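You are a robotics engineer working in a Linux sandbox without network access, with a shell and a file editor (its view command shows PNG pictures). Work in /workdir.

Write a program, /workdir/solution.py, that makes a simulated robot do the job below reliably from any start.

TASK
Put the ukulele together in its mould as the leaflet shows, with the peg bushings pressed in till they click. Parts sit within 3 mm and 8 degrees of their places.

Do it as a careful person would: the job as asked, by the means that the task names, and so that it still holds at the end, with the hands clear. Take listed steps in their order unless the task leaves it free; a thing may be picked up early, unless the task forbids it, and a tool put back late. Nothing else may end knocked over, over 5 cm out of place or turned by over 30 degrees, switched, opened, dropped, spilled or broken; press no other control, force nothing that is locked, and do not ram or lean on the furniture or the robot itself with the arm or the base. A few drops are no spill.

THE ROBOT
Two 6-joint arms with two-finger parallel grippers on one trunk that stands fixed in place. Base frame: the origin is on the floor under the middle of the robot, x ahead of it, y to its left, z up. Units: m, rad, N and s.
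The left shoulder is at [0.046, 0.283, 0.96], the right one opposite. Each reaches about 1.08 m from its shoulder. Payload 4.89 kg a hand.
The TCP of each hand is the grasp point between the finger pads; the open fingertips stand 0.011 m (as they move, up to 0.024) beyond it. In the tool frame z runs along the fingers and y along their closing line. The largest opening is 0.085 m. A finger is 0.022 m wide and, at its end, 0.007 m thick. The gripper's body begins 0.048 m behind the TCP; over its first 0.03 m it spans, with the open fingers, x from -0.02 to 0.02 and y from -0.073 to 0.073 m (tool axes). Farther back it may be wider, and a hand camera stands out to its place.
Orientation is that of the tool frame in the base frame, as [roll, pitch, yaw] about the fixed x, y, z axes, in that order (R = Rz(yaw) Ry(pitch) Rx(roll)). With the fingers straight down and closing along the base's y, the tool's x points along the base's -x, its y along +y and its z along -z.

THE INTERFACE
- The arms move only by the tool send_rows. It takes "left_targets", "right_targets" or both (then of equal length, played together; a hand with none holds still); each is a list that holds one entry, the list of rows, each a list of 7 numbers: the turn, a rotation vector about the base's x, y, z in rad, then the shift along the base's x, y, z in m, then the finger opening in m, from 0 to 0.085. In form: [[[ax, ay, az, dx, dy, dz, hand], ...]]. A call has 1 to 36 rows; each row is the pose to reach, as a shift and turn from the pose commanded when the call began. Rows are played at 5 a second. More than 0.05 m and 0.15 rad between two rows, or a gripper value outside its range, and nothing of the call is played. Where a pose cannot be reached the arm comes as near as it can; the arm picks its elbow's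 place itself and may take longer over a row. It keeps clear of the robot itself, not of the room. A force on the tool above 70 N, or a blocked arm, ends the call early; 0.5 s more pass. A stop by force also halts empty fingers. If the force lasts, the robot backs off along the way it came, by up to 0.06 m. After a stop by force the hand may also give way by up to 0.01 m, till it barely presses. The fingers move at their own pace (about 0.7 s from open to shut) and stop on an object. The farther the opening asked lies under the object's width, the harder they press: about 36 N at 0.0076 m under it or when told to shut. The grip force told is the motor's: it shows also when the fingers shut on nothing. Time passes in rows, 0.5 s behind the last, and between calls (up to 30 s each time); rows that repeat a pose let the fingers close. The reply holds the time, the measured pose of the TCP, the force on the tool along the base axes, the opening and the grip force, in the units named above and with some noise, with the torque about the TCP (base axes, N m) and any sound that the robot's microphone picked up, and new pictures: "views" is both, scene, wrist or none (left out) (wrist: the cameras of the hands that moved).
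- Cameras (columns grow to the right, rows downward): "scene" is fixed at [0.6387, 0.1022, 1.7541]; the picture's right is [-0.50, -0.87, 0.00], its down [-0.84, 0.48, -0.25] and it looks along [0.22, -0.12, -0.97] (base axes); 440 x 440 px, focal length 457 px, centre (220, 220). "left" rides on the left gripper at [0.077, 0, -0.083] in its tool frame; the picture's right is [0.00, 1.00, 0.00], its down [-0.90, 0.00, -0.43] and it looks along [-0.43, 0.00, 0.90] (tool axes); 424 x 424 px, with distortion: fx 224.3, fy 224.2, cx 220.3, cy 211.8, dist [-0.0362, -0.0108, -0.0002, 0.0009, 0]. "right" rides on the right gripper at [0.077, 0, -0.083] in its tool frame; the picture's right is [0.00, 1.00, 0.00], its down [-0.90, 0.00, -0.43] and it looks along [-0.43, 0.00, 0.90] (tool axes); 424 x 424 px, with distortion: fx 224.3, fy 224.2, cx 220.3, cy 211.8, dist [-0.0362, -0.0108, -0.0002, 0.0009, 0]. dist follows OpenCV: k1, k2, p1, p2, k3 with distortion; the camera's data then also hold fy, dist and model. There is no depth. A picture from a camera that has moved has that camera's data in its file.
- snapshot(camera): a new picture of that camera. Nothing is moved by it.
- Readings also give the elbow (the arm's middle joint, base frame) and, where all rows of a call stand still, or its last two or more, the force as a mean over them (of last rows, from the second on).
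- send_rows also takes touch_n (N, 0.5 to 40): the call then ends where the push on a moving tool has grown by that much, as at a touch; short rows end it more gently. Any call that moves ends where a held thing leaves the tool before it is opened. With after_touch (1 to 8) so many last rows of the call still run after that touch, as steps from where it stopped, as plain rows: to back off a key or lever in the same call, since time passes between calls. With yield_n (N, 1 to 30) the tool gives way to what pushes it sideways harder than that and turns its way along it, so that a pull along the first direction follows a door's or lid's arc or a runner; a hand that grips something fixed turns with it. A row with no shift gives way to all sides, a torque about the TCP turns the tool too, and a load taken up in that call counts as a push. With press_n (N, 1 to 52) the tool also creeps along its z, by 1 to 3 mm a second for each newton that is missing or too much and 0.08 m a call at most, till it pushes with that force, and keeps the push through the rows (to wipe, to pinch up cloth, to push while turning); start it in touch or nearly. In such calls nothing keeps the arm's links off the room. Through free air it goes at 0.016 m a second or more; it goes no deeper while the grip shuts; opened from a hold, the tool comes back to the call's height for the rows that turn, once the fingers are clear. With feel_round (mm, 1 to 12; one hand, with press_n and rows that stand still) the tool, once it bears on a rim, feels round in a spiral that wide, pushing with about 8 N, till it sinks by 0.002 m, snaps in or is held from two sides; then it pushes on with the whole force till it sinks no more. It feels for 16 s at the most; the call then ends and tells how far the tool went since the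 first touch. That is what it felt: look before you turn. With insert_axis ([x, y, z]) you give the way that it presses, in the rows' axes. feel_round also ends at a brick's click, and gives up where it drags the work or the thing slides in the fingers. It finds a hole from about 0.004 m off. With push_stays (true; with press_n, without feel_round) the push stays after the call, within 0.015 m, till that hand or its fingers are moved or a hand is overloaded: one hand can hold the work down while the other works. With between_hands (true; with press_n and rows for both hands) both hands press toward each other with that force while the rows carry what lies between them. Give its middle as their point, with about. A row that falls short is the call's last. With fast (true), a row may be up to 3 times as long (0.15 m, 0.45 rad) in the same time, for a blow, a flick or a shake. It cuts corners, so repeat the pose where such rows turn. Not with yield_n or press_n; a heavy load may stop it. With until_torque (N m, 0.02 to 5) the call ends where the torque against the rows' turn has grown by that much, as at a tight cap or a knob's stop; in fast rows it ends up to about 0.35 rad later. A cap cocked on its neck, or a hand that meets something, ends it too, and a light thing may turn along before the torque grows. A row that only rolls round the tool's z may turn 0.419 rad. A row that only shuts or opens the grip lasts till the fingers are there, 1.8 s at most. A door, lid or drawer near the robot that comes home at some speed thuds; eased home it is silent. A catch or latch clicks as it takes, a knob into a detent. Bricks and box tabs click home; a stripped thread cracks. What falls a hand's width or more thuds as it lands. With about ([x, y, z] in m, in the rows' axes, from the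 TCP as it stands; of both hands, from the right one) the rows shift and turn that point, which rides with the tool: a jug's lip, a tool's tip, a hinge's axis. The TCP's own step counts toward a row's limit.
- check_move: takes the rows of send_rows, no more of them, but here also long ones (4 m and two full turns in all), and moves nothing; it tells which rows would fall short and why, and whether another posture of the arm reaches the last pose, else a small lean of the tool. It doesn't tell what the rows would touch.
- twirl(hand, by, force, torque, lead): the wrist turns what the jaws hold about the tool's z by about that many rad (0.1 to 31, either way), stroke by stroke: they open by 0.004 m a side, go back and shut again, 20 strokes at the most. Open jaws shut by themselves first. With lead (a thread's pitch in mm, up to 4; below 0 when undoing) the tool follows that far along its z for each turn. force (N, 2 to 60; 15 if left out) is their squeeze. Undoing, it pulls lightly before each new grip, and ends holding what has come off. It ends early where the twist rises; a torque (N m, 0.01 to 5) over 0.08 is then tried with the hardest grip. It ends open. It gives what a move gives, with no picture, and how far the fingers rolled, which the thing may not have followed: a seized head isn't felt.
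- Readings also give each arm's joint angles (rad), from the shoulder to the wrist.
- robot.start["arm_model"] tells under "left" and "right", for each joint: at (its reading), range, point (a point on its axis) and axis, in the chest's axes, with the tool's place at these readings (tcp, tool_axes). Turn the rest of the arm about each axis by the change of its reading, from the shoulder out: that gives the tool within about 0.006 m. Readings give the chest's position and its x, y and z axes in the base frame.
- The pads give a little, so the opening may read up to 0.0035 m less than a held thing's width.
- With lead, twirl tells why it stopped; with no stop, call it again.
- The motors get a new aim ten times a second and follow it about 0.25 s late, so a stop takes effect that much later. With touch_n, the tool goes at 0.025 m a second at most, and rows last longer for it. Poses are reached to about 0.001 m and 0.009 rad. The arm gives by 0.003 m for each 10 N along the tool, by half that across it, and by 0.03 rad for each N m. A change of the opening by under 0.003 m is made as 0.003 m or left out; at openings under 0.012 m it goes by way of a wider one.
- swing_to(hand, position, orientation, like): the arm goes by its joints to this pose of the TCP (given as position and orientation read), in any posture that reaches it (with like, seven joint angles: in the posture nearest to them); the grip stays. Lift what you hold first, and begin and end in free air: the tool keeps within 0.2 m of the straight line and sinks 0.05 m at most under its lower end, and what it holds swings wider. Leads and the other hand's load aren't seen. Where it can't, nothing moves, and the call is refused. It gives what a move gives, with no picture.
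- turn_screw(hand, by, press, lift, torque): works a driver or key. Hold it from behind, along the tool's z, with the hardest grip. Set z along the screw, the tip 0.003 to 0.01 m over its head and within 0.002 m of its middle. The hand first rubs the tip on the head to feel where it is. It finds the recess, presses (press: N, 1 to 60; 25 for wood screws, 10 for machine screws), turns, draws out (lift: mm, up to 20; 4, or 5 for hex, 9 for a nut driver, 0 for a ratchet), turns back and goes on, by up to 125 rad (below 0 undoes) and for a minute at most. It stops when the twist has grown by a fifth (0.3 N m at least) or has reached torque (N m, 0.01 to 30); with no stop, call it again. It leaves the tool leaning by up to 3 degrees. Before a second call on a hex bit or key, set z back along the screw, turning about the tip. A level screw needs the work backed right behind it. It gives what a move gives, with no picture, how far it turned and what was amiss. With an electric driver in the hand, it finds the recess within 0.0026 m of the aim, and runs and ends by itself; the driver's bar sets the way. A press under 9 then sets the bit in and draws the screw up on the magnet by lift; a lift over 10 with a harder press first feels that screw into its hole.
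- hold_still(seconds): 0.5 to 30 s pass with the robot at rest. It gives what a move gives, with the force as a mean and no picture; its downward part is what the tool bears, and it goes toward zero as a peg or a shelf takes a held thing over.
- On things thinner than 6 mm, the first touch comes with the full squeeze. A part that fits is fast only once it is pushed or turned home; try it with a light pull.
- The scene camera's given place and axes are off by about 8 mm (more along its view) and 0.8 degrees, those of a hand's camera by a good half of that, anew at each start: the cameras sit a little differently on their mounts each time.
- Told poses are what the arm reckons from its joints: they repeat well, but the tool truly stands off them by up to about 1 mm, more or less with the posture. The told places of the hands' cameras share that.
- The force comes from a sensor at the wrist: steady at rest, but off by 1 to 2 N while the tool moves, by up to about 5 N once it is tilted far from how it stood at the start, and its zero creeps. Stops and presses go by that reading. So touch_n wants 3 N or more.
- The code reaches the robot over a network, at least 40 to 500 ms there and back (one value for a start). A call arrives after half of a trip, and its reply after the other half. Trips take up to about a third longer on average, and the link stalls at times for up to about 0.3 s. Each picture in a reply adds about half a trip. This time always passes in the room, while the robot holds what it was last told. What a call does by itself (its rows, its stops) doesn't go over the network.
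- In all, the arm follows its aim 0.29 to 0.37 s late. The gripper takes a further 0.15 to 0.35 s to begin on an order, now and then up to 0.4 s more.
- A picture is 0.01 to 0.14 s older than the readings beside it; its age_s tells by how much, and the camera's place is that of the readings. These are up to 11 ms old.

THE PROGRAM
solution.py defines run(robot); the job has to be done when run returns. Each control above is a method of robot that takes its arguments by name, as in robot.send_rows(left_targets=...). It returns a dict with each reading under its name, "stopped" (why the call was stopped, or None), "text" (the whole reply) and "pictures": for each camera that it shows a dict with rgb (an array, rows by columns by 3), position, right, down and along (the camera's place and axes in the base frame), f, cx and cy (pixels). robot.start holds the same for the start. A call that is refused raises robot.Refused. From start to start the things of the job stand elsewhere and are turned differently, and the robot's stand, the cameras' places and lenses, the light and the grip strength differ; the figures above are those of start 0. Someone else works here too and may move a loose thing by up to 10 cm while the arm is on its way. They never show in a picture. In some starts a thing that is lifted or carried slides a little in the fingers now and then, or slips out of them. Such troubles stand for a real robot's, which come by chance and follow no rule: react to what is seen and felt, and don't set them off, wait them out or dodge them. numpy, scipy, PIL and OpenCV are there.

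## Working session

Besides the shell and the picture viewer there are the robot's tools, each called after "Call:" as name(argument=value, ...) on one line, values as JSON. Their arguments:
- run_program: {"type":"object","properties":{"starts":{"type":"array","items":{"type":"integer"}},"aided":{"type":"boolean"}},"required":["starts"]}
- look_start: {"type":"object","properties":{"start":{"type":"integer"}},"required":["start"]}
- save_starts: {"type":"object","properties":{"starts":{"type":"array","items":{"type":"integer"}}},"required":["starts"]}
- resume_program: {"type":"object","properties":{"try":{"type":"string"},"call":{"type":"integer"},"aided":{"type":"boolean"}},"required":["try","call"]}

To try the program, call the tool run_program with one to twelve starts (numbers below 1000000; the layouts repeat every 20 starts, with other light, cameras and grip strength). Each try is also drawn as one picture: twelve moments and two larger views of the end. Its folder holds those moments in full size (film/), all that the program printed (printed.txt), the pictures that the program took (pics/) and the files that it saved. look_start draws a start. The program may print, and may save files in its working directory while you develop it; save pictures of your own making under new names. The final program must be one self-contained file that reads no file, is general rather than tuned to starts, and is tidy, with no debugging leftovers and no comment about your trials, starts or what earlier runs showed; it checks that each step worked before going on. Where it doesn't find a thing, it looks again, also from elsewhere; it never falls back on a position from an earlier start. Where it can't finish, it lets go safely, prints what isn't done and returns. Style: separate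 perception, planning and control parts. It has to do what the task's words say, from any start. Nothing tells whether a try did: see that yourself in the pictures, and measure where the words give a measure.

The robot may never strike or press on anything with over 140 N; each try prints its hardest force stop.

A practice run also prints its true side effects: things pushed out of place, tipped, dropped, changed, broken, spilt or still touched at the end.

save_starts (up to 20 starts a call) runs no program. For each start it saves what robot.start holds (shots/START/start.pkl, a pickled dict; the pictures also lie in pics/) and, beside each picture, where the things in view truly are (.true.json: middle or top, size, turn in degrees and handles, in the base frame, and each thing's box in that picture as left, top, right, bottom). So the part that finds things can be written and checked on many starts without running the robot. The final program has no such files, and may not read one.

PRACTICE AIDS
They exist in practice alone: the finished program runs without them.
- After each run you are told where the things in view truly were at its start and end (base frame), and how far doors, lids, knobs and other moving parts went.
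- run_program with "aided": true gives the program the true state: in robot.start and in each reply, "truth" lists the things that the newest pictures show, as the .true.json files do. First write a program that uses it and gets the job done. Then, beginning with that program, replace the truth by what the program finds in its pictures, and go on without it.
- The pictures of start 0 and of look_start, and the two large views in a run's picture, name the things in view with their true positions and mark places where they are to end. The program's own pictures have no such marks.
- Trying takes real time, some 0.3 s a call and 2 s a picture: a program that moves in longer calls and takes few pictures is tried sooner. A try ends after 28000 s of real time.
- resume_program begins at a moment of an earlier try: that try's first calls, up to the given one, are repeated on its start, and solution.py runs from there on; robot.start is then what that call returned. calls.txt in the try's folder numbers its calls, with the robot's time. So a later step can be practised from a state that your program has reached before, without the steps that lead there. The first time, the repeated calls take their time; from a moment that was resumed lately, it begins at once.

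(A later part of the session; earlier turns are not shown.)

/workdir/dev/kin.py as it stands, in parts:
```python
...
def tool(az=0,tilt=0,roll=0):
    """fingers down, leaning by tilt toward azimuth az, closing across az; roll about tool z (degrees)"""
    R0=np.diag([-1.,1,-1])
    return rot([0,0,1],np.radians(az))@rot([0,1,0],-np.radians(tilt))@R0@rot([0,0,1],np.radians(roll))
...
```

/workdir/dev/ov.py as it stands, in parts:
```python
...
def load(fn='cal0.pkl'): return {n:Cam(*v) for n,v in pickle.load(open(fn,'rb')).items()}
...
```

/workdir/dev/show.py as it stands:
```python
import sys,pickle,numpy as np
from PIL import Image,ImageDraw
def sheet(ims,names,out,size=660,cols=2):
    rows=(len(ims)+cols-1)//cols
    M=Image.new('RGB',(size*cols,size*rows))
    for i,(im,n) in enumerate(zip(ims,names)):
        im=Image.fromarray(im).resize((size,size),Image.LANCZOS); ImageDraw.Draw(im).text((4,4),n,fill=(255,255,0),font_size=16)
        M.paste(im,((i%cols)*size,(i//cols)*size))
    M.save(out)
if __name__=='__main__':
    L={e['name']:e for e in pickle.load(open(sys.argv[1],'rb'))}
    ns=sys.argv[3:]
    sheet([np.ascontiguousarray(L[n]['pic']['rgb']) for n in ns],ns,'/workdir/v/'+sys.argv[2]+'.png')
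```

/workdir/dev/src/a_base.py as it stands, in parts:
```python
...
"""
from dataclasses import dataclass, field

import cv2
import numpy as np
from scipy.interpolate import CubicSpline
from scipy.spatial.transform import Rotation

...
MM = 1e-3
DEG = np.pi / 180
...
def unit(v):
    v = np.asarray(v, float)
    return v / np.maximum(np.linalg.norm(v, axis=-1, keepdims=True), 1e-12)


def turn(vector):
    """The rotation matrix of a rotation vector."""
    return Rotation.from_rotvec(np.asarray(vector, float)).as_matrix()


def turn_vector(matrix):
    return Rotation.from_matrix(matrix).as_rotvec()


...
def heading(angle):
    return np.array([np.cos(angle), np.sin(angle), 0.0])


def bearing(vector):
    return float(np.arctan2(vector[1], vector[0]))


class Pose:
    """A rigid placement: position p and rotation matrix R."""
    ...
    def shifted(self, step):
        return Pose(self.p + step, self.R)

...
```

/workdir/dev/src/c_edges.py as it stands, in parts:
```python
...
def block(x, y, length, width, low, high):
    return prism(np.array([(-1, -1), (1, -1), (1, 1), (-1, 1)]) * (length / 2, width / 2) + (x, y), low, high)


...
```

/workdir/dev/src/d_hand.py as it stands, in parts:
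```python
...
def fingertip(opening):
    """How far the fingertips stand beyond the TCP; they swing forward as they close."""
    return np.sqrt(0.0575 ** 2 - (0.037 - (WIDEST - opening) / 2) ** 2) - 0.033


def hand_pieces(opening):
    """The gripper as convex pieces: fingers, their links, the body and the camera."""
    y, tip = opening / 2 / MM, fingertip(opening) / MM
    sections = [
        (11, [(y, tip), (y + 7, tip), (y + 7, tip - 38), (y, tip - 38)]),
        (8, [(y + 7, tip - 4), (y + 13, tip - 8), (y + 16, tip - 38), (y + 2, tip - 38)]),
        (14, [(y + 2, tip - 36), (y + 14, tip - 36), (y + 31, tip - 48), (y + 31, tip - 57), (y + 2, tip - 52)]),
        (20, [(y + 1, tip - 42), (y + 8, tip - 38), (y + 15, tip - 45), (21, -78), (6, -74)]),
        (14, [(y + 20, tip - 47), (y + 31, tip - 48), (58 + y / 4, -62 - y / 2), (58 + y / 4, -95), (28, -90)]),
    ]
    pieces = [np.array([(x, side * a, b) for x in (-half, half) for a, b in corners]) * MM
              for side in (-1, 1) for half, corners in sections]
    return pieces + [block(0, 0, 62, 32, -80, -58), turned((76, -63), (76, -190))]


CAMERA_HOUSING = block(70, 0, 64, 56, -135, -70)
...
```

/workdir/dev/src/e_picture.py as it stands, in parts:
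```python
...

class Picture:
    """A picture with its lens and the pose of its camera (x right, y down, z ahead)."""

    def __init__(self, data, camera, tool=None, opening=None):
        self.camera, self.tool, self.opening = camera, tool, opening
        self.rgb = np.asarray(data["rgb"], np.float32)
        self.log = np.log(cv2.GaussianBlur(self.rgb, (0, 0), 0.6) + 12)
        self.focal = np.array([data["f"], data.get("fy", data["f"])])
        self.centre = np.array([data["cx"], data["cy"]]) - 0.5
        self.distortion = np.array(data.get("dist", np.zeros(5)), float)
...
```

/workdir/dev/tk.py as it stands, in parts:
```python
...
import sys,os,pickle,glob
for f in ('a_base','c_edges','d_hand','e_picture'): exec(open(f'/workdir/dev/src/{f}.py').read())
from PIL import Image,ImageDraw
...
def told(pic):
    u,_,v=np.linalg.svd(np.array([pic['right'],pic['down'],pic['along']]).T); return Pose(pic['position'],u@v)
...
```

```bash
cd /workdir/dev && cat > src/m_kinematics.py <<'E'


# ======================================================================================
# Planning
# ======================================================================================

def leaning(azimuth, lean, camera_ahead=True):
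    """A tool that points down and by 'lean' toward 'azimuth', and closes across that way.

    With the camera ahead, a lean of 25 degrees makes it look straight down.
    """
    down = np.diag([1.0, -1, -1] if camera_ahead else [-1.0, 1, -1])
    return turn(Z * azimuth) @ turn(-Y * lean) @ down


def looking(target, distance, R):
    """The tool pose with orientation R whose camera has the target in mid-picture."""
    camera = Pose(R=R) @ CAMERA_MOUNT
    return Pose(target - camera(Z * distance), R)


class Kinematics:
    """One arm in closed form.

    A posture is the azimuth of the arm's plane, the place of the first wrist joint in that
    plane, and the three wrist angles. Between two postures in reach, all lie in reach.
    """
    SPIN_MARGIN = 0.03
    STRETCH_MARGIN = 0.005

    def __init__(self, start, side):
        model = start["arm_model"][side]
        chest = Pose(start["chest position"], np.transpose(start["chest axes"]))
        base, shoulder, _, elbow, wrist, bend, _ = chest(np.array(model["point"]))
        across = chest.R @ model["axis"][1]
        across *= np.sign(across[1])
        tcp, along = chest(model["tcp"]), chest.R @ model["tool_axes"][2]
        self.base = base
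        self.offset = (bend - base) @ across
        self.hand = (tcp - bend) @ along
        self.link = np.linalg.norm(tcp - self.hand * along - bend)
        self.span = sum(np.linalg.norm(np.cross(a - b, across)) for a, b in ((elbow, shoulder), (wrist, elbow)))
        self.spin = model["range"][6][1]

    def posture(self, pose):
        along = pose.R[:, 2]
        centre = pose.p - self.hand * along - self.base
        azimuth = bearing(centre) - np.arcsin(self.offset / max(np.hypot(*centre[:2]), 0.2))
        ahead, across = heading(azimuth), heading(azimuth + np.pi / 2)
        link = unit(np.cross(along, across))
        wrist = centre - self.link * link
        return np.array([azimuth, wrist @ ahead, wrist[2], np.arctan2(link[2], link @ ahead),
                         np.arcsin(along @ across), np.arctan2(link @ pose.R[:, 1], -link @ pose.R[:, 0])])

    def pose(self, posture):
        azimuth, out, up, pitch, bend, spin = posture
        ahead, across = heading(azimuth), heading(azimuth + np.pi / 2)
        link = np.cos(pitch) * ahead + np.sin(pitch) * Z
        along = np.cos(bend) * np.cross(across, link) + np.sin(bend) * across
        R = np.c_[-link, np.cross(link, along), along] @ turn(Z * spin)
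        centre = out * ahead + up * Z + self.offset * across + self.link * link
        return Pose(self.base + centre + self.hand * along, R)

    def reaches(self, *poses):
        for pose in poses:
            _, out, up, pitch, bend, spin = self.posture(pose)
            if (not 0.25 < np.hypot(out, up) < self.span - self.STRETCH_MARGIN or abs(bend) > 1.2
                    or abs(spin) > self.spin - self.SPIN_MARGIN or not -1.0 < pitch < 1.7):
                return False
        return True

    def route(self, start, end):
        """Poses from start to end, a row apart, that begin and end gently."""
        a, b = self.posture(start), self.posture(end)
        probe = [self.pose(a + (b - a) * k / 8) for k in range(9)]
        steps = [p.inv @ q for p, q in zip(probe, probe[1:])]
        rows = 8 * max(max(np.linalg.norm(s.p) / 0.046, np.linalg.norm(turn_vector(s.R)) / 0.14) for s in steps)
        pace = np.ones(int(rows) + 2)
        pace[[0, -1]] = 0.5
        return [self.pose(a + (b - a) * part) for part in np.cumsum(pace) / pace.sum()]
E
cat > src/s_arm.py <<'E'


# ======================================================================================
# Control
# ======================================================================================

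class Trouble(Exception):
    """A step did not go as planned."""


class Arm:
    """One arm with its gripper and camera."""

    def __init__(self, robot, side):
        self.robot, self.side = robot, side
        self.model = Kinematics(robot.start, side)
        self.mount = CAMERA_MOUNT
        self.read(robot.start)
        self.aim, self.asked = self.pose, min(self.opening, WIDEST)
        self.dice = np.random.default_rng(0)

    def read(self, reply):
        R = Rotation.from_euler("xyz", reply[f"{self.side}_orientation"]).as_matrix()
        self.pose = Pose(reply[f"{self.side}_position"], R)
        self.opening = reply[f"{self.side}_gripper_width"]
        self.force = np.array(reply[f"{self.side}_force"])
        self.reply = reply

    def play(self, poses, **options):
        """Sends the poses as rows. Returns why the arm stopped early, or None."""
        for first in range(0, len(poses), 36):
            part = poses[first:first + 36]
            rows = [[*map(float, turn_vector(pose.R @ self.aim.R.T)), *map(float, pose.p - self.aim.p),
                     float(self.asked)] for pose in part]
            self.read(self.robot.send_rows(**{f"{self.side}_targets": [rows]}, **options))
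            stopped = self.reply["stopped"]
            if stopped and "row's line" in stopped:
                way = unit(part[-1].p - self.aim.p)
                self.aim = self.aim.shifted(way * (way @ (self.pose.p - self.aim.p)))
            else:
                self.aim = self.pose if stopped or "press_n" in options else part[-1]
            if stopped:
                return stopped
        return None

    def straight(self, target, pace=0.03):
        swing = turn_vector(target.R @ self.aim.R.T)
        count = int(max(np.linalg.norm(target.p - self.aim.p) / pace, np.linalg.norm(swing) / 0.12)) + 1
        return [Pose(self.aim.p + (target.p - self.aim.p) * part, turn(swing * part) @ self.aim.R)
                for part in np.arange(1, count + 1) / count]

    def move(self, poses):
        stopped = self.play(poses + poses[-1:])
        if stopped:
            raise Trouble(stopped)

    def go(self, target, pace=0.03):
        self.move(self.straight(target, pace))

    def fly(self, target):
        self.move(self.model.route(self.aim, target))

    def feel(self, step, force=3.0, pace=0.004):
        """Moves by step till the tool meets something. Returns whether it did."""
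        stopped = self.play(self.straight(self.aim.shifted(step), pace), touch_n=force)
        if stopped and "as much as was asked" not in stopped:
            raise Trouble(stopped)
        return bool(stopped)

    def fingers(self, opening):
        self.asked = float(np.clip(opening, 0, WIDEST))
        self.play([self.aim] * 2)

    def look(self):
        reply = self.robot.snapshot(camera=self.side)
        self.read(reply)
        return Picture(reply["pictures"][self.side], self.pose @ self.mount, self.pose, self.opening)
E
cat > x1.py <<'E'

import pickle
LOG=[]
def run(robot):
    A={s:Arm(robot,s) for s in('left','right')}
    def snap(a,name):
        a.look(); LOG.append(dict(name=name,hand=a.side,pic=a.reply['pictures'][a.side],pose=(a.pose.p,a.pose.R),w=a.opening))
    def best(a,f,azs,leans,ahead=True):
        for lean in leans:
            for az in azs:
                ps=f(leaning(az*DEG,lean*DEG,ahead))
                if a.model.reaches(*ps): return ps
        print('unreachable',azs)
    def view(a,name,t,d,azs,lean=25,ahead=True):
        ps=best(a,lambda R:[looking(np.array(t),d,R)],azs,range(lean,lean+20,3),ahead)
        if ps: a.asked=WIDEST; a.fly(ps[0]); snap(a,name)
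    def touch(a,name,t,azs,pic=False):
        def f(R):
            c=min((R@(x,0,fingertip(0)) for x in(-.011,.011)),key=lambda v:v[2])
            p=Pose(np.array(t)-c,R); return [p.shifted(Z*(.85-t[2])),p.shifted(Z*.006),p.shifted(-Z*.004)]
        ps=best(a,f,azs,range(12,50,3))
        if not ps: return
        a.asked=0; a.fly(ps[0]); a.go(ps[1]); hit=a.feel(-Z*.012,3,.002)
        low=min(a.pose((x,y,fingertip(0)))[2] for x in(-.011,.011) for y in(-.007,.007))
        print(a.side,name,hit,round((low-.74)*1e3,2),a.force,round(np.arccos(-a.pose.R[2,2])/DEG),round(a.model.posture(a.pose)[5],3),a.reply[a.side+'_joint angles'][6])
        if pic: snap(a,'t_'+name)
        a.go(ps[0])
    a=A['left']; L=(15,25,-35,-45)
    view(a,'nestA',(.96,.24,.777),.14,L); view(a,'nestB',(.96,.22,.777),.2,(-60,)); view(a,'nestC',(.94,.22,.777),.2,(0,),10,False)
    view(a,'headA',(.885,.26,.79),.14,L); view(a,'headB',(.885,.23,.79),.14,(-90,)); view(a,'neckA',(.885,.15,.79),.2,L); view(a,'heelA',(.885,.08,.79),.14,(-90,))
    view(a,'sbA',(.757,.22,.755),.22,L); view(a,'sbB',(.757,.19,.755),.15,(-90,));view(a,'sbC',(.757,.32,.755),.15,(-60,))
    view(a,'blockA',(.96,-.02,.805),.15,(0,)); view(a,'blockB',(.96,-.04,.805),.18,(-45,))
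    view(a,'pegsA',(.80,.03,.765),.15,(10,)); view(a,'bushA',(.80,-.17,.76),.14,(-10,)); view(a,'bridgeA',(.70,.05,.748),.13,(10,))
    touch(a,'bridge0',(.70,.115-.0,.74),(-45,))
    touch(a,'table',(.99,.33,.74),L); touch(a,'nest',(.96,.237,.777),L,True); touch(a,'rest',(.96,.168,.79),L); touch(a,'board',(.96,.08,.752),L)
    touch(a,'neck',(.885,.2,.793),L,True); touch(a,'head',(.885,.297,.79),L); touch(a,'block',(.935,-.021,.805),(0,),True)
    touch(a,'sb',(.757,.235,.755),L,True); touch(a,'table',(.86,-.05,.74),(-60,)) if 0 else None
    touch(a,'tray',(.777,-.153,.754),(0,))
    a.asked=WIDEST; a.fly(Pose((.5,.45,1.0),leaning(0,0,False)))
    a=A['right']
    view(a,'bodyA',(.96,-.14,.805),.2,(-10,)); view(a,'bodyB',(.96,-.17,.805),.15,(-10,)); view(a,'bodyC',(.96,-.06,.805),.15,(0,)); view(a,'bodyD',(.96,-.12,.805),.2,(60,)); view(a,'bodyE',(.94,-.14,.805),.22,(0,),8,False)
    view(a,'fretA',(.70,-.13,.757),.18,(-10,)); view(a,'fretB',(.70,-.06,.757),.14,(90,)); view(a,'pinsA',(.78,.0,.765),.14,(0,)); view(a,'barsA',(.78,-.16,.76),.14,(90,))
    touch(a,'tail',(.96,-.237,.805),(-10,),True); touch(a,'block',(.935,-.021,.805),(0,),True); touch(a,'tray',(.777,-.153,.754),(-10,)); touch(a,'fret',(.701,-.12,.757),(-10,),True)
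    touch(a,'table',(.72,-.27,.74),(-10,))
    a.fly(Pose((.7,-.2,.92),leaning(-20*DEG,20*DEG)))
    q=a.model.posture(a.aim)
    for s in(2.9,2.97,3.0,3.02,3.04,3.06):
        q[5]=np.sign(q[5])*s; t=a.model.pose(q); st=a.play(a.model.route(a.aim,t)+[t]); print(s,a.reply['right_joint angles'][6],(a.pose.p-t.p)*1e3,st)
    pickle.dump(LOG,open('log.pkl','wb'))
E
cat > build.sh <<'E'
#!/bin/bash
# build.sh [experiment.py] : concatenates src into solution.py; an experiment file replaces run()
cd /workdir/dev; cat src/*.py $1 > ../solution.py; python -m py_compile ../solution.py && rm -rf ../__pycache__; wc -l ../solution.py
E
chmod +x build.sh; sed -i "s/for f in ('a_base','c_edges','d_hand','e_picture'): exec(open(f'\/workdir\/dev\/src\/{f}.py').read())/for f in sorted(glob.glob('\/workdir\/dev\/src\/*.py')): exec(compile(open(f).read(),f,'exec'))/" tk.py; head -4 tk.py
python - <<'E'
from tk import *
st=pickle.load(open('../shots/0/start.pkl','rb'))
for s in('left','right'):
    k=Kinematics(st,s); print(k.__dict__)
    p=Pose(st[s+'_position'],Rotation.from_euler('xyz',st[s+'_orientation']).as_matrix()); q=k.posture(p); print(np.round(q,3).tolist(),st[s+'_joint angles']); d=k.pose(q).inv@p; print(d.p,turn_vector(d.R))
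    p=Pose((.9,0,.85),leaning(.5,.4)); q=k.posture(p); d=k.pose(q).inv@p; print(q,d.p,turn_vector(d.R))
from kin import tool
print(abs(tool(20,25,180)-leaning(20*DEG,25*DEG)).max(),abs(tool(20,25,0)-leaning(20*DEG,25*DEG,False)).max())
E
./build.sh x1.py
```

```text
# dev toolkit
import sys,os,pickle,glob
for f in sorted(glob.glob('/workdir/dev/src/*.py')): exec(compile(open(f).read(),f,'exec'))
from PIL import Image,ImageDraw
{'base': array([0.06, 0.42, 0.96]), 'offset': np.float64(-0.13404914144785915), 'hand': np.float64(0.241985099997616), 'link': np.float64(0.10003739281216405), 'span': np.float64(0.816931053796695), 'spin': 3.05433}
[-0.1, 0.463, 0.365, -0.0, 0.001, -0.098] [0.099, 0.176, 0.0, 1.531, 1.707, 1.571, 0.098]
[0. 0. 0.] [-0. -0.  0.]
[-0.4   0.78  0.09  0.26  0.31  2.28] [ 0.  0. -0.] [ 0. -0.  0.]
{'base': array([ 0.06, -0.42,  0.96]), 'offset': np.float64(0.13406198144991358), 'hand': np.float64(0.2420480400076864), 'link': np.float64(0.09997285607635342), 'span': np.float64(0.8169681835362079), 'spin': 3.05433}
[0.171, 0.392, 0.32, 0.0, 0.001, 0.173] [0.171, 0.035, 0.0, 1.806, 1.841, 1.571, 0.173]
[ 0. -0.  0.] [ 0. -0.  0.]
[0.3  0.74 0.07 0.39 0.08 2.96] [ 0.  0. -0.] [-0.  0.  0.]
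1.1102230246251565e-16 0.0
593 ../solution.py
```

Call:
run_program(starts=[0,21,42])

```text
start 0: the program crashed; ended at 6 s after 2 calls; force stops 0; side effects: none; picture: runs/008_start0/film.png
truly, at the start (base frame, m): short brace middle [1.025, 0.117, 0.754], turned 1.0 degrees; long brace middle [1.074, 0.113, 0.754], turned 5.0 degrees; soundboard middle [0.757, 0.241, 0.756], turned -90.0 degrees; ukulele neck middle [0.885, 0.194, 0.768], turned -90.0 degrees; fretboard middle [0.701, -0.131, 0.754], turned -90.0 degrees; bridge middle [0.699, 0.05, 0.744], turned 20.0 degrees; tuning peg middle [0.813, 0.055, 0.769], turned -90.0 degrees; tuning peg middle [0.813, 0.013, 0.769], turned -90.0 degrees; tuning peg middle [0.813, -0.029, 0.769], turned -90.0 degrees; tuning peg middle [0.813, -0.071, 0.769], turned -90.0 degrees; string nut middle [0.777, -0.115, 0.756], turned 0.0 degrees; saddle middle [0.777, -0.2, 0.756], turned 0.0 degrees; peg bushing middle [0.813, -0.159, 0.759], turned -90.0 degrees; peg bushing middle [0.801, -0.188, 0.759], turned -88.0 degrees; peg bushing middle [0.813, -0.231, 0.759], turned -90.0 degrees; green plug middle [0.715, -0.308, 0.746], turned 90.0 degrees
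truly, at the end (base frame, m): short brace middle [1.025, 0.117, 0.754], turned 1.0 degrees; long brace middle [1.074, 0.113, 0.754], turned 5.0 degrees; soundboard middle [0.757, 0.241, 0.756], turned -90.0 degrees; ukulele neck middle [0.885, 0.194, 0.768], turned -90.0 degrees; fretboard middle [0.701, -0.131, 0.754], turned -90.0 degrees; bridge middle [0.699, 0.05, 0.744], turned 20.0 degrees; tuning peg middle [0.813, 0.055, 0.769], turned -90.0 degrees; tuning peg middle [0.813, 0.013, 0.769], turned -90.0 degrees; tuning peg middle [0.813, -0.029, 0.769], turned -90.0 degrees; tuning peg middle [0.813, -0.071, 0.769], turned -90.0 degrees; string nut middle [0.777, -0.115, 0.756], turned 0.0 degrees; saddle middle [0.777, -0.2, 0.756], turned 0.0 degrees; dome knob middle [0.749, 0.414, 0.749], turned -90.0 degrees; tortoiseshell scratchplate middle [0.898, 0.512, 0.753], turned -90.0 degrees; potentiometer middle [0.75, 0.528, 0.758], turned -90.0 degrees; leaflet middle [1.22, 0.004, 0.873], turned -95.0 degrees
Traceback (most recent call last):
  File "solution.py", line 573, in run
    view(a,'nestA',(.96,.24,.777),.14,L); view(a,'nestB',(.96,.22,.777),.2,(-60,)); view(a,'nestC',(.94,.22,.777),.2,(0,),10,False)
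    ~~~~^^^^^^^^^^^^^^^^^^^^^^^^^^^^^^^^
  File "solution.py", line 560, in view
    if ps: a.asked=WIDEST; a.fly(ps[0]); snap(a,name)
                                         ~~~~^^^^^^^^
  File "solution.py", line 551, in snap
    a.look(); LOG.append(dict(name=name,hand=a.side,pic=a.reply['pictures'][a.side],pose=(a.pose.p,a.pose.R),w=a.opening))
    ~~~~~~^^
  File "solution.py", line 543, in look
    self.read(reply)
    ~~~~~~~~~^^^^^^^
  File "solution.py", line 490, in read
    R = Rotation.from_euler("xyz", reply[f"{self.side}_orientation"]).as_matrix()
                                   ~~~~~^^^^^^^^^^^^^^^^^^^^^^^^^^^^
KeyError: 'left_orientation'

start 21: the program crashed; ended at 6 s after 2 calls; force stops 0; side effects: none; picture: runs/008_start21/film.png
truly, at the start (base frame, m): short brace middle [1.021, 0.163, 0.753], turned -9.0 degrees; long brace middle [1.06, 0.087, 0.754], turned 0.0 degrees; soundboard middle [0.757, 0.241, 0.756], turned -90.0 degrees; ukulele neck middle [0.885, 0.194, 0.768], turned -90.0 degrees; fretboard middle [0.713, -0.131, 0.754], turned -94.0 degrees; bridge middle [0.71, 0.07, 0.744], turned 3.0 degrees; tuning peg middle [0.813, 0.055, 0.769], turned -90.0 degrees; tuning peg middle [0.813, 0.013, 0.769], turned -90.0 degrees; tuning peg middle [0.813, -0.029, 0.769], turned -90.0 degrees; tuning peg middle [0.813, -0.071, 0.769], turned -90.0 degrees; string nut middle [0.777, -0.115, 0.756], turned 0.0 degrees; saddle middle [0.777, -0.2, 0.756], turned 0.0 degrees; peg bushing middle [0.808, -0.151, 0.759], turned -87.0 degrees; peg bushing middle [0.805, -0.19, 0.759], turned -98.0 degrees; peg bushing middle [0.814, -0.224, 0.759], turned -85.0 degrees; green plug middle [0.715, -0.308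, 0.746], turned 90.0 degrees
truly, at the end (base frame, m): short brace middle [1.021, 0.163, 0.753], turned -9.0 degrees; long brace middle [1.06, 0.087, 0.754], turned 0.0 degrees; soundboard middle [0.757, 0.241, 0.756], turned -90.0 degrees; ukulele neck middle [0.885, 0.194, 0.768], turned -90.0 degrees; fretboard middle [0.713, -0.131, 0.754], turned -94.0 degrees; bridge middle [0.71, 0.07, 0.744], turned 3.0 degrees; tuning peg middle [0.813, 0.055, 0.769], turned -90.0 degrees; tuning peg middle [0.813, 0.013, 0.769], turned -90.0 degrees; tuning peg middle [0.813, -0.029, 0.769], turned -90.0 degrees; tuning peg middle [0.813, -0.071, 0.769], turned -90.0 degrees; string nut middle [0.777, -0.115, 0.756], turned 0.0 degrees; saddle middle [0.777, -0.2, 0.756], turned 0.0 degrees; dome knob middle [0.749, 0.414, 0.749], turned -90.0 degrees; tortoiseshell scratchplate middle [0.898, 0.512, 0.753], turned -90.0 degrees; potentiometer middle [0.75, 0.528, 0.758], turned -90.0 degrees; green plug middle [0.715, -0.308, 0.746], turned 90.0 degrees
Traceback (most recent call last):
  File "solution.py", line 573, in run
    view(a,'nestA',(.96,.24,.777),.14,L); view(a,'nestB',(.96,.22,.777),.2,(-60,)); view(a,'nestC',(.94,.22,.777),.2,(0,),10,False)
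    ~~~~^^^^^^^^^^^^^^^^^^^^^^^^^^^^^^^^
  File "solution.py", line 560, in view
    if ps: a.asked=WIDEST; a.fly(ps[0]); snap(a,name)
                                         ~~~~^^^^^^^^
  File "solution.py", line 551, in snap
    a.look(); LOG.append(dict(name=name,hand=a.side,pic=a.reply['pictures'][a.side],pose=(a.pose.p,a.pose.R),w=a.opening))
    ~~~~~~^^
  File "solution.py", line 543, in look
    self.read(reply)
    ~~~~~~~~~^^^^^^^
  File "solution.py", line 490, in read
    R = Rotation.from_euler("xyz", reply[f"{self.side}_orientation"]).as_matrix()
                                   ~~~~~^^^^^^^^^^^^^^^^^^^^^^^^^^^^
KeyError: 'left_orientation'

start 42: the program crashed; ended at 6 s after 2 calls; force stops 0; side effects: none; picture: runs/008_start42/film.png
truly, at the start (base frame, m): short brace middle [1.008, 0.144, 0.746], turned -3.0 degrees; long brace middle [1.072, 0.089, 0.754], turned 8.0 degrees; soundboard middle [0.752, 0.24, 0.756], turned -94.0 degrees; ukulele neck middle [0.885, 0.194, 0.768], turned -90.0 degrees; fretboard middle [0.703, -0.127, 0.754], turned -87.0 degrees; bridge middle [0.702, 0.051, 0.744], turned -17.0 degrees; tuning peg middle [0.813, 0.055, 0.769], turned -90.0 degrees; tuning peg middle [0.813, 0.013, 0.769], turned -90.0 degrees; string nut middle [0.777, -0.115, 0.756], turned 0.0 degrees; saddle middle [0.777, -0.2, 0.756], turned 0.0 degrees; green plug middle [0.716, -0.308, 0.746], turned 90.0 degrees; green plug middle [0.716, -0.352, 0.746], turned 90.0 degrees; orange plug middle [0.716, -0.398, 0.746], turned 90.0 degrees; orange plug middle [0.716, -0.442, 0.746], turned 90.0 degrees; dome knob middle [0.697, 0.414, 0.749], turned -90.0 degrees; white plug middle [0.716, -0.488,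 0.746], turned 90.0 degrees
truly, at the end (base frame, m): short brace middle [1.008, 0.144, 0.746], turned -3.0 degrees; long brace middle [1.072, 0.089, 0.754], turned 8.0 degrees; soundboard middle [0.752, 0.24, 0.756], turned -94.0 degrees; ukulele neck middle [0.885, 0.194, 0.768], turned -90.0 degrees; fretboard middle [0.703, -0.127, 0.754], turned -87.0 degrees; bridge middle [0.702, 0.051, 0.744], turned -17.0 degrees; tuning peg middle [0.813, 0.055, 0.769], turned -90.0 degrees; tuning peg middle [0.813, 0.013, 0.769], turned -90.0 degrees; string nut middle [0.777, -0.115, 0.756], turned 0.0 degrees; saddle middle [0.777, -0.2, 0.756], turned 0.0 degrees; tortoiseshell scratchplate middle [0.898, 0.513, 0.753], turned -90.0 degrees; dome knob middle [0.697, 0.414, 0.749], turned -90.0 degrees; leaflet middle [1.239, 0.084, 0.873], turned -97.0 degrees; green plug middle [0.716, -0.308, 0.746], turned 90.0 degrees; green plug middle [0.716, -0.352, 0.746], turned 90.0 degrees; potentiometer middle [0.75, 0.582, 0.758], turned -90.0 degrees
Traceback (most recent call last):
  File "solution.py", line 573, in run
    view(a,'nestA',(.96,.24,.777),.14,L); view(a,'nestB',(.96,.22,.777),.2,(-60,)); view(a,'nestC',(.94,.22,.777),.2,(0,),10,False)
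    ~~~~^^^^^^^^^^^^^^^^^^^^^^^^^^^^^^^^
  File "solution.py", line 560, in view
    if ps: a.asked=WIDEST; a.fly(ps[0]); snap(a,name)
                                         ~~~~^^^^^^^^
  File "solution.py", line 551, in snap
    a.look(); LOG.append(dict(name=name,hand=a.side,pic=a.reply['pictures'][a.side],pose=(a.pose.p,a.pose.R),w=a.opening))
    ~~~~~~^^
  File "solution.py", line 543, in look
    self.read(reply)
    ~~~~~~~~~^^^^^^^
  File "solution.py", line 490, in read
    R = Rotation.from_euler("xyz", reply[f"{self.side}_orientation"]).as_matrix()
                                   ~~~~~^^^^^^^^^^^^^^^^^^^^^^^^^^^^
KeyError: 'left_orientation'
```

```bash
cd /workdir/dev && cat ../runs/008_start21/pics/*left.json | head -c 900; echo; python - <<'E'
from tk import *
M=[]
for k in range(20):
    st=pickle.load(open(f'../shots/{k}/start.pkl','rb'))
    for s in('left','right'):
        ch=Pose(st["chest position"], np.transpose(st["chest axes"])); m=st['arm_model'][s]
        t=ch@Pose(m['tcp'],np.transpose(m['tool_axes'])); d=CAMERA_MOUNT.inv@t.inv@told(st['pictures'][s]); M.append(np.r_[d.p,turn_vector(d.R)]*1e3)
print(np.mean(M,0),np.std(M,0),np.abs(M).max(0))
print([np.round(pickle.load(open(f'../shots/{k}/start.pkl','rb'))['chest position'],3).tolist() for k in range(20)])
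E
python - <<'E'
s=open('/workdir/dev/src/s_arm.py').read()
a=s.index('    def look(self):')
s=s[:a]+'''    def look(self):
        self.shot = self.robot.snapshot(camera=self.side)["pictures"][self.side]
        self.pose = told_pose(self.shot) @ self.told_mount.inv
        return Picture(self.shot, self.pose @ self.mount, self.pose, self.opening)
'''
s=s.replace('''        self.mount = CAMERA_MOUNT
        self.read(robot.start)
''','''        self.read(robot.start)
        self.mount = self.told_mount = self.pose.inv @ told_pose(robot.start["pictures"][side])
''')
open('/workdir/dev/src/s_arm.py','w').write(s)
s=open('/workdir/dev/src/e_picture.py').read()
s=s.replace('''class Picture:
''','''def told_pose(data):
    axes = np.transpose([data["right"], data["down"], data["along"]])
    return Pose(data["position"], Rotation.from_matrix(axes).as_matrix())


class Picture:
''')
open('/workdir/dev/src/e_picture.py','w').write(s)
E
sed -i "s/pic=a.reply\['pictures'\]\[a.side\]/pic=a.shot/" x1.py; ./build.sh x1.py
```

```text
{"position": [0.4359, 0.2273, 1.1378], "right": [-0.0004, 1.0, 0.0017], "down": [0.9029, -0.0004, 0.4298], "along": [0.4298, 0.0017, -0.9029], "f": 224.3, "cx": 220.3, "cy": 211.8, "fy": 224.2, "dist": [-0.0362, -0.0108, -0.0002, 0.0009, 0], "model": "radial", "age_s": 0.04}{"position": [0.9623, 0.2404, 0.9172], "right": [0.2562, -0.9667, -0.0037], "down": [-0.9666, -0.2562, 0.0116], "along": [-0.0122, 0.0005, -0.9999], "f": 224.3, "cx": 220.3, "cy": 211.8, "fy": 224.2, "dist": [-0.0362, -0.0108, -0.0002, 0.0009, 0], "model": "radial", "age_s": 0.035}
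[-0.04  0.04 -0.05  0.19 -0.26  0.12] [0.37 0.29 0.34 0.71 1.01 0.73] [0.79 0.64 1.08 1.22 2.43 1.5 ]
[[0.0, -0.0, 0.96], [-0.0, -0.0, 0.96], [0.0, 0.0, 0.96], [-0.0, -0.0, 0.96], [0.0, 0.0, 0.96], [0.0, -0.0, 0.96], [-0.0, 0.0, 0.96], [0.0, -0.0, 0.96], [0.0, 0.0, 0.96], [0.0, -0.0, 0.96], [0.0, -0.0, 0.96], [-0.0, 0.0, 0.96], [-0.0, -0.0, 0.96], [0.0, 0.0, 0.96], [0.0, -0.0, 0.96], [-0.0, -0.0, 0.96], [0.0, 0.0, 0.96], [0.0, 0.0, 0.96], [-0.0, 0.0, 0.96], [0.0, -0.0, 0.96]]
598 ../solution.py
```

Call:
run_program(starts=[21])

```text
start 21: the program crashed; ended at 76 s after 22 calls; force stops 1, the hardest at 108 N; side effects: uke neck is still touched; picture: runs/009_start21/film.png
truly, at the start (base frame, m): short brace middle [1.021, 0.163, 0.753], turned -9.0 degrees; long brace middle [1.06, 0.087, 0.754], turned 0.0 degrees; soundboard middle [0.757, 0.241, 0.756], turned -90.0 degrees; ukulele neck middle [0.885, 0.194, 0.768], turned -90.0 degrees; fretboard middle [0.713, -0.131, 0.754], turned -94.0 degrees; bridge middle [0.71, 0.07, 0.744], turned 3.0 degrees; tuning peg middle [0.813, 0.055, 0.769], turned -90.0 degrees; tuning peg middle [0.813, 0.013, 0.769], turned -90.0 degrees; tuning peg middle [0.813, -0.029, 0.769], turned -90.0 degrees; tuning peg middle [0.813, -0.071, 0.769], turned -90.0 degrees; string nut middle [0.777, -0.115, 0.756], turned 0.0 degrees; saddle middle [0.777, -0.2, 0.756], turned 0.0 degrees; peg bushing middle [0.808, -0.151, 0.759], turned -87.0 degrees; peg bushing middle [0.805, -0.19, 0.759], turned -98.0 degrees; peg bushing middle [0.814, -0.224, 0.759], turned -85.0 degrees; green plug middle [0.715, -0.308, 0.746], turned 90.0 degrees
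truly, at the end (base frame, m): short brace middle [1.021, 0.163, 0.753], turned -9.0 degrees; long brace middle [1.06, 0.087, 0.754], turned 0.0 degrees; soundboard middle [0.757, 0.241, 0.756], turned -90.0 degrees; ukulele neck middle [0.973, 0.12, 0.785], turned -65.0 degrees; fretboard middle [0.713, -0.131, 0.754], turned -94.0 degrees; bridge middle [0.71, 0.07, 0.744], turned 3.0 degrees; tuning peg middle [0.813, 0.055, 0.769], turned -90.0 degrees; tuning peg middle [0.813, 0.013, 0.769], turned -90.0 degrees; tuning peg middle [0.813, -0.029, 0.769], turned -90.0 degrees; tuning peg middle [0.813, -0.071, 0.769], turned -90.0 degrees; string nut middle [0.777, -0.115, 0.756], turned 0.0 degrees; saddle middle [0.777, -0.2, 0.756], turned 0.0 degrees; dome knob middle [0.749, 0.414, 0.749], turned -90.0 degrees; dome knob middle [0.697, 0.414, 0.749], turned -90.0 degrees; output jack middle [0.753, 0.474, 0.755], turned -90.0 degrees; tortoiseshell scratchplate middle [0.898, 0.512, 0.753], turned -90.0 degrees
Traceback (most recent call last):
  File "solution.py", line 581, in run
    view(a,'blockA',(.96,-.02,.805),.15,(0,)); view(a,'blockB',(.96,-.04,.805),.18,(-45,))
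    ~~~~^^^^^^^^^^^^^^^^^^^^^^^^^^^^^^^^^^^^^
  File "solution.py", line 565, in view
    if ps: a.asked=WIDEST; a.fly(ps[0]); snap(a,name)
                           ~~~~~^^^^^^^
  File "solution.py", line 533, in fly
    self.move(self.model.route(self.aim, target))
    ~~~~~~~~~^^^^^^^^^^^^^^^^^^^^^^^^^^^^^^^^^^^^
  File "solution.py", line 527, in move
    raise Trouble(stopped)
<run_path>.Trouble: stopped in row 24 (left hand): the force on the tool passed its limit at 108 N (the readings are from after the stop); the commanded pose is now the measured one
```

```bash
cd /workdir/dev && cat > src/n_relief.py <<'E'


def cloud(pieces, pitch):
    """Points all over convex pieces, about a pitch apart."""
    found = []
    for piece in pieces:
        faces = piece[ConvexHull(piece, qhull_options="QJ").simplices]
        count = int(np.ptp(piece, axis=0).max() / pitch) + 2
        shares = np.array([(i, j, count - i - j) for i in range(count + 1) for j in range(count + 1 - i)]) / count
        points = np.r_[piece, (shares @ faces).reshape(-1, 3)]
        found.append(points[np.unique(np.floor(points / pitch), axis=0, return_index=True)[1]])
        found.append(piece)
    return np.concatenate(found)


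@lru_cache(maxsize=None)
def hand_cloud(opening_mm):
    """Points on the two finger ends, and on the rest of the hand."""
    pieces = hand_pieces(opening_mm * MM)
    return cloud(pieces[:2], 1.5 * MM), cloud(pieces[2:] + [CAMERA_HOUSING], 7 * MM)


class Relief:
    """How high things stand on the bench, as a map."""
    CORNER, SIZE = np.array([0.2, -0.8]), (1600, 1200)

    def __init__(self, floor, pieces):
        self.heights = np.full(self.SIZE, floor, np.float32)
        for piece in sorted(pieces, key=lambda piece: piece[:, 2].max()):
            outline = cv2.convexHull(np.int32((piece[:, :2] - self.CORNER) / MM * 16))
            cv2.fillConvexPoly(self.heights, outline, float(max(piece[:, 2].max(), floor)), shift=4)
        self.widened = {0: self.heights}

    def height(self, points, margin_mm=0):
        """The height of the highest thing within the margin of each point."""
        if margin_mm not in self.widened:
            disc = cv2.getStructuringElement(cv2.MORPH_ELLIPSE, (2 * margin_mm + 1,) * 2)
            self.widened[margin_mm] = cv2.dilate(self.heights, disc)
        cells = np.clip(np.rint((points[..., :2] - self.CORNER) / MM).astype(int), 0, np.array(self.SIZE[::-1]) - 1)
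        return self.widened[margin_mm][cells[..., 1], cells[..., 0]]

    def clearance(self, points, margin_mm=0):
        return float(np.min(points[..., 2] - self.height(points, margin_mm)))


def safe_route(model, relief, start, end, points):
    """A route that rises just enough for the points, given in the tool frame, to clear everything."""
    def raised(pose, level):
        return model.in_reach(pose.shifted(Z * max(0.0, level - pose(points)[:, 2].min())))

    for level in relief.heights.min() + np.arange(0.0, 0.26, 0.025):
        first, last = raised(start, level), raised(end, level)
        across = model.route(first, last)
        checked = [first] + across
        checked += [Pose((a.p + b.p) / 2, turn(turn_vector(b.R @ a.R.T) / 2) @ a.R) for a, b in zip(checked, across)]
        if all(relief.clearance(pose(points), 10) > 0.018 for pose in checked):
            break
    rise = model.route(start, first) if np.linalg.norm(first.p - start.p) > MM else []
    sink = model.route(last, end) if np.linalg.norm(last.p - end.p) > MM else []
    return rise + rise[-1:] + across + across[-1:] * bool(sink) + sink
E
python - <<'E'
s=open('src/m_kinematics.py').read()
s=s.replace('''    def route(self, start, end):''','''    def in_reach(self, pose):
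        """The pose, drawn toward the shoulder if it is too far."""
        posture = self.posture(pose)
        posture[1:3] *= min(1.0, (self.span - self.STRETCH_MARGIN) / np.hypot(*posture[1:3]))
        return self.pose(posture)

    def route(self, start, end):''')
open('src/m_kinematics.py','w').write(s)
s=open('src/a_base.py').read()
s=s.replace("from dataclasses import dataclass, field\n","from dataclasses import dataclass, field\nfrom functools import lru_cache\n").replace("from scipy.spatial.transform","from scipy.spatial import ConvexHull\nfrom scipy.spatial.transform")
open('src/a_base.py','w').write(s)
s=open('src/d_hand.py').read()
s=s.replace("for side in (-1, 1) for half, corners in sections]","for half, corners in sections for side in (-1, 1)]")
open('src/d_hand.py','w').write(s)
s=open('src/s_arm.py').read()
s=s.replace('''    def fly(self, target):
        self.move(self.model.route(self.aim, target))
''','''    def fly(self, target, relief, load=()):
        """Goes to the target over everything; 'load' are points on what the hand holds."""
        openings = {round(self.opening / MM), round(max(self.asked, self.opening * bool(len(load))) / MM)}
        points = [part for opening in openings for part in hand_cloud(opening)]
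        self.move(safe_route(self.model, relief, self.aim, target, np.concatenate([*points, np.reshape(load, (-1, 3))])))
''')
open('src/s_arm.py','w').write(s)
s=open('x1.py').read()
s=s.replace("    def snap(","    RL=Relief(.76,[block(950,0,230,760,0,815),block(800,0,60,200,0,797)])\n    def snap(",1).replace("a.fly(ps[0])","a.fly(ps[0],RL)").replace("leaning(0,0,False)))","leaning(0,0,False)),RL)").replace("20*DEG)))\n","20*DEG)),RL)\n")
open('x1.py','w').write(s)
E
python - <<'E'
from tk import *
import time
t=time.time(); c=hand_cloud(85); print(time.time()-t,[len(x) for x in c])
st=pickle.load(open('../shots/0/start.pkl','rb')); k=Kinematics(st,'left'); t=time.time()
RL=Relief(.76,[block(950,0,230,760,0,815),block(800,0,60,200,0,797)])
r=safe_route(k,RL,looking(np.array((.757,.32,.755)),.15,leaning(-60*DEG,25*DEG)),looking(np.array((.96,-.02,.805)),.15,leaning(0,34*DEG)),np.concatenate(c)); print(time.time()-t,len(r)); print(np.array([p.p for p in r])[::3]*1e3)
E
./build.sh x1.py
```

```text
0.046738624572753906 [2328, 2746]
0.1886281967163086 49
[[740.43 348.7  814.03]
 [740.43 348.7  899.63]
 [749.88 340.32 897.24]
 [768.75 322.2  893.04]
 [787.41 302.22 889.64]
 [805.68 280.35 887.05]
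 [823.35 256.53 885.26]
 [840.23 230.77 884.26]
 [856.1  203.08 884.06]
 [870.76 173.47 884.62]
 [884.   142.02 885.93]
 [895.62 108.78 887.97]
 [905.42  73.87 890.69]
 [913.2   37.38 894.07]
 [918.79  -0.55 898.07]
 [920.71 -20.   900.28]
 [920.71 -20.   841.21]]
670 ../solution.py
```

Call:
run_program(starts=[21])

```text
start 21: the program ran to its end; ended at 366 s after 141 calls; force stops 0; side effects: none; picture: runs/010_start21/film.png
truly, at the start (base frame, m): short brace middle [1.021, 0.163, 0.753], turned -9.0 degrees; long brace middle [1.06, 0.087, 0.754], turned 0.0 degrees; soundboard middle [0.757, 0.241, 0.756], turned -90.0 degrees; ukulele neck middle [0.885, 0.194, 0.768], turned -90.0 degrees; fretboard middle [0.713, -0.131, 0.754], turned -94.0 degrees; bridge middle [0.71, 0.07, 0.744], turned 3.0 degrees; tuning peg middle [0.813, 0.055, 0.769], turned -90.0 degrees; tuning peg middle [0.813, 0.013, 0.769], turned -90.0 degrees; tuning peg middle [0.813, -0.029, 0.769], turned -90.0 degrees; tuning peg middle [0.813, -0.071, 0.769], turned -90.0 degrees; string nut middle [0.777, -0.115, 0.756], turned 0.0 degrees; saddle middle [0.777, -0.2, 0.756], turned 0.0 degrees; peg bushing middle [0.808, -0.151, 0.759], turned -87.0 degrees; peg bushing middle [0.805, -0.19, 0.759], turned -98.0 degrees; peg bushing middle [0.814, -0.224, 0.759], turned -85.0 degrees; green plug middle [0.715, -0.308, 0.746], turned 90.0 degrees
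truly, at the end (base frame, m): short brace middle [1.021, 0.163, 0.753], turned -9.0 degrees; long brace middle [1.06, 0.087, 0.754], turned 0.0 degrees; soundboard middle [0.757, 0.241, 0.756], turned -90.0 degrees; ukulele neck middle [0.885, 0.194, 0.768], turned -90.0 degrees; fretboard middle [0.713, -0.131, 0.754], turned -94.0 degrees; bridge middle [0.71, 0.07, 0.744], turned 3.0 degrees; tuning peg middle [0.813, 0.055, 0.769], turned -90.0 degrees; bridge pin middle [0.777, 0.06, 0.759], turned -90.0 degrees; tuning peg middle [0.813, 0.013, 0.769], turned -90.0 degrees; bridge pin middle [0.777, 0.026, 0.759], turned -90.0 degrees; tuning peg middle [0.813, -0.029, 0.769], turned -90.0 degrees; bridge pin middle [0.777, -0.008, 0.759], turned -90.0 degrees; tuning peg middle [0.813, -0.071, 0.769], turned -90.0 degrees; bridge pin middle [0.777, -0.042, 0.759], turned -90.0 degrees; string nut middle [0.777, -0.115, 0.756], turned 0.0 degrees; saddle middle [0.777, -0.2, 0.756], turned 0.0 degrees
left bridge0 True 5.28 [-0.4  0.4  0.7] 12 -2.581 2.583
left table True -0.51 [-0.3  0.6  0.4] 12 2.922 -2.923
left nest True 36.69 [-0.1  0.5 -0.3] 12 2.816 -2.817
left rest True 51.19 [-0.1  0.1  0.3] 12 2.74 -2.74
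left board True 11.51 [-0.4  0.9  0.6] 15 -2.741 2.742
left neck True 51.58 [-0.3  0.4  0.4] 12 2.767 -2.766
left head False 44.18 [0.5 1.  0.6] 12 2.887 -2.887
left block True 63.61 [ 0.2  1.1 -0.1] 21 2.803 -2.801
left sb True 14.07 [0.3 1.  0.4] 12 2.795 -2.794
left tray True 13.38 [-0.6  0.7  0.2] 12 2.598 -2.599
right tail True 63.82 [ 0.2 -0.2  0.1] 12 -2.901 -2.901
right block True 63.93 [-0.9 -0.6  0.3] 18 -2.842 -2.841
right tray True 13.6 [-0.2 -0.8  0.5] 12 -2.771 -2.772
right fret True 16.5 [ 0.1 -0.4  0.5] 12 -2.7 -2.7
right table True -0.4 [0.  0.1 0. ] 12 -2.932 -2.932
2.9 -2.899 [4.00000000e-01 4.00000000e-01 1.11022302e-13] None
2.97 -2.967 [0.5 0.5 0.2] None
3.0 -2.997 [0.5 0.4 0.3] None
3.02 -3.016 [0.5 0.5 0.3] None
3.04 -3.039 [0.5 0.4 0.3] None
3.06 -3.06 [0.6 0.3 0.4] None
```

```bash
cd /workdir/dev && python show.py ../runs/010_start21/log.pkl a headA headB sbB blockA && python show.py ../runs/010_start21/log.pkl b bodyB pinsA bushA barsA
```

```text
(no output)
```

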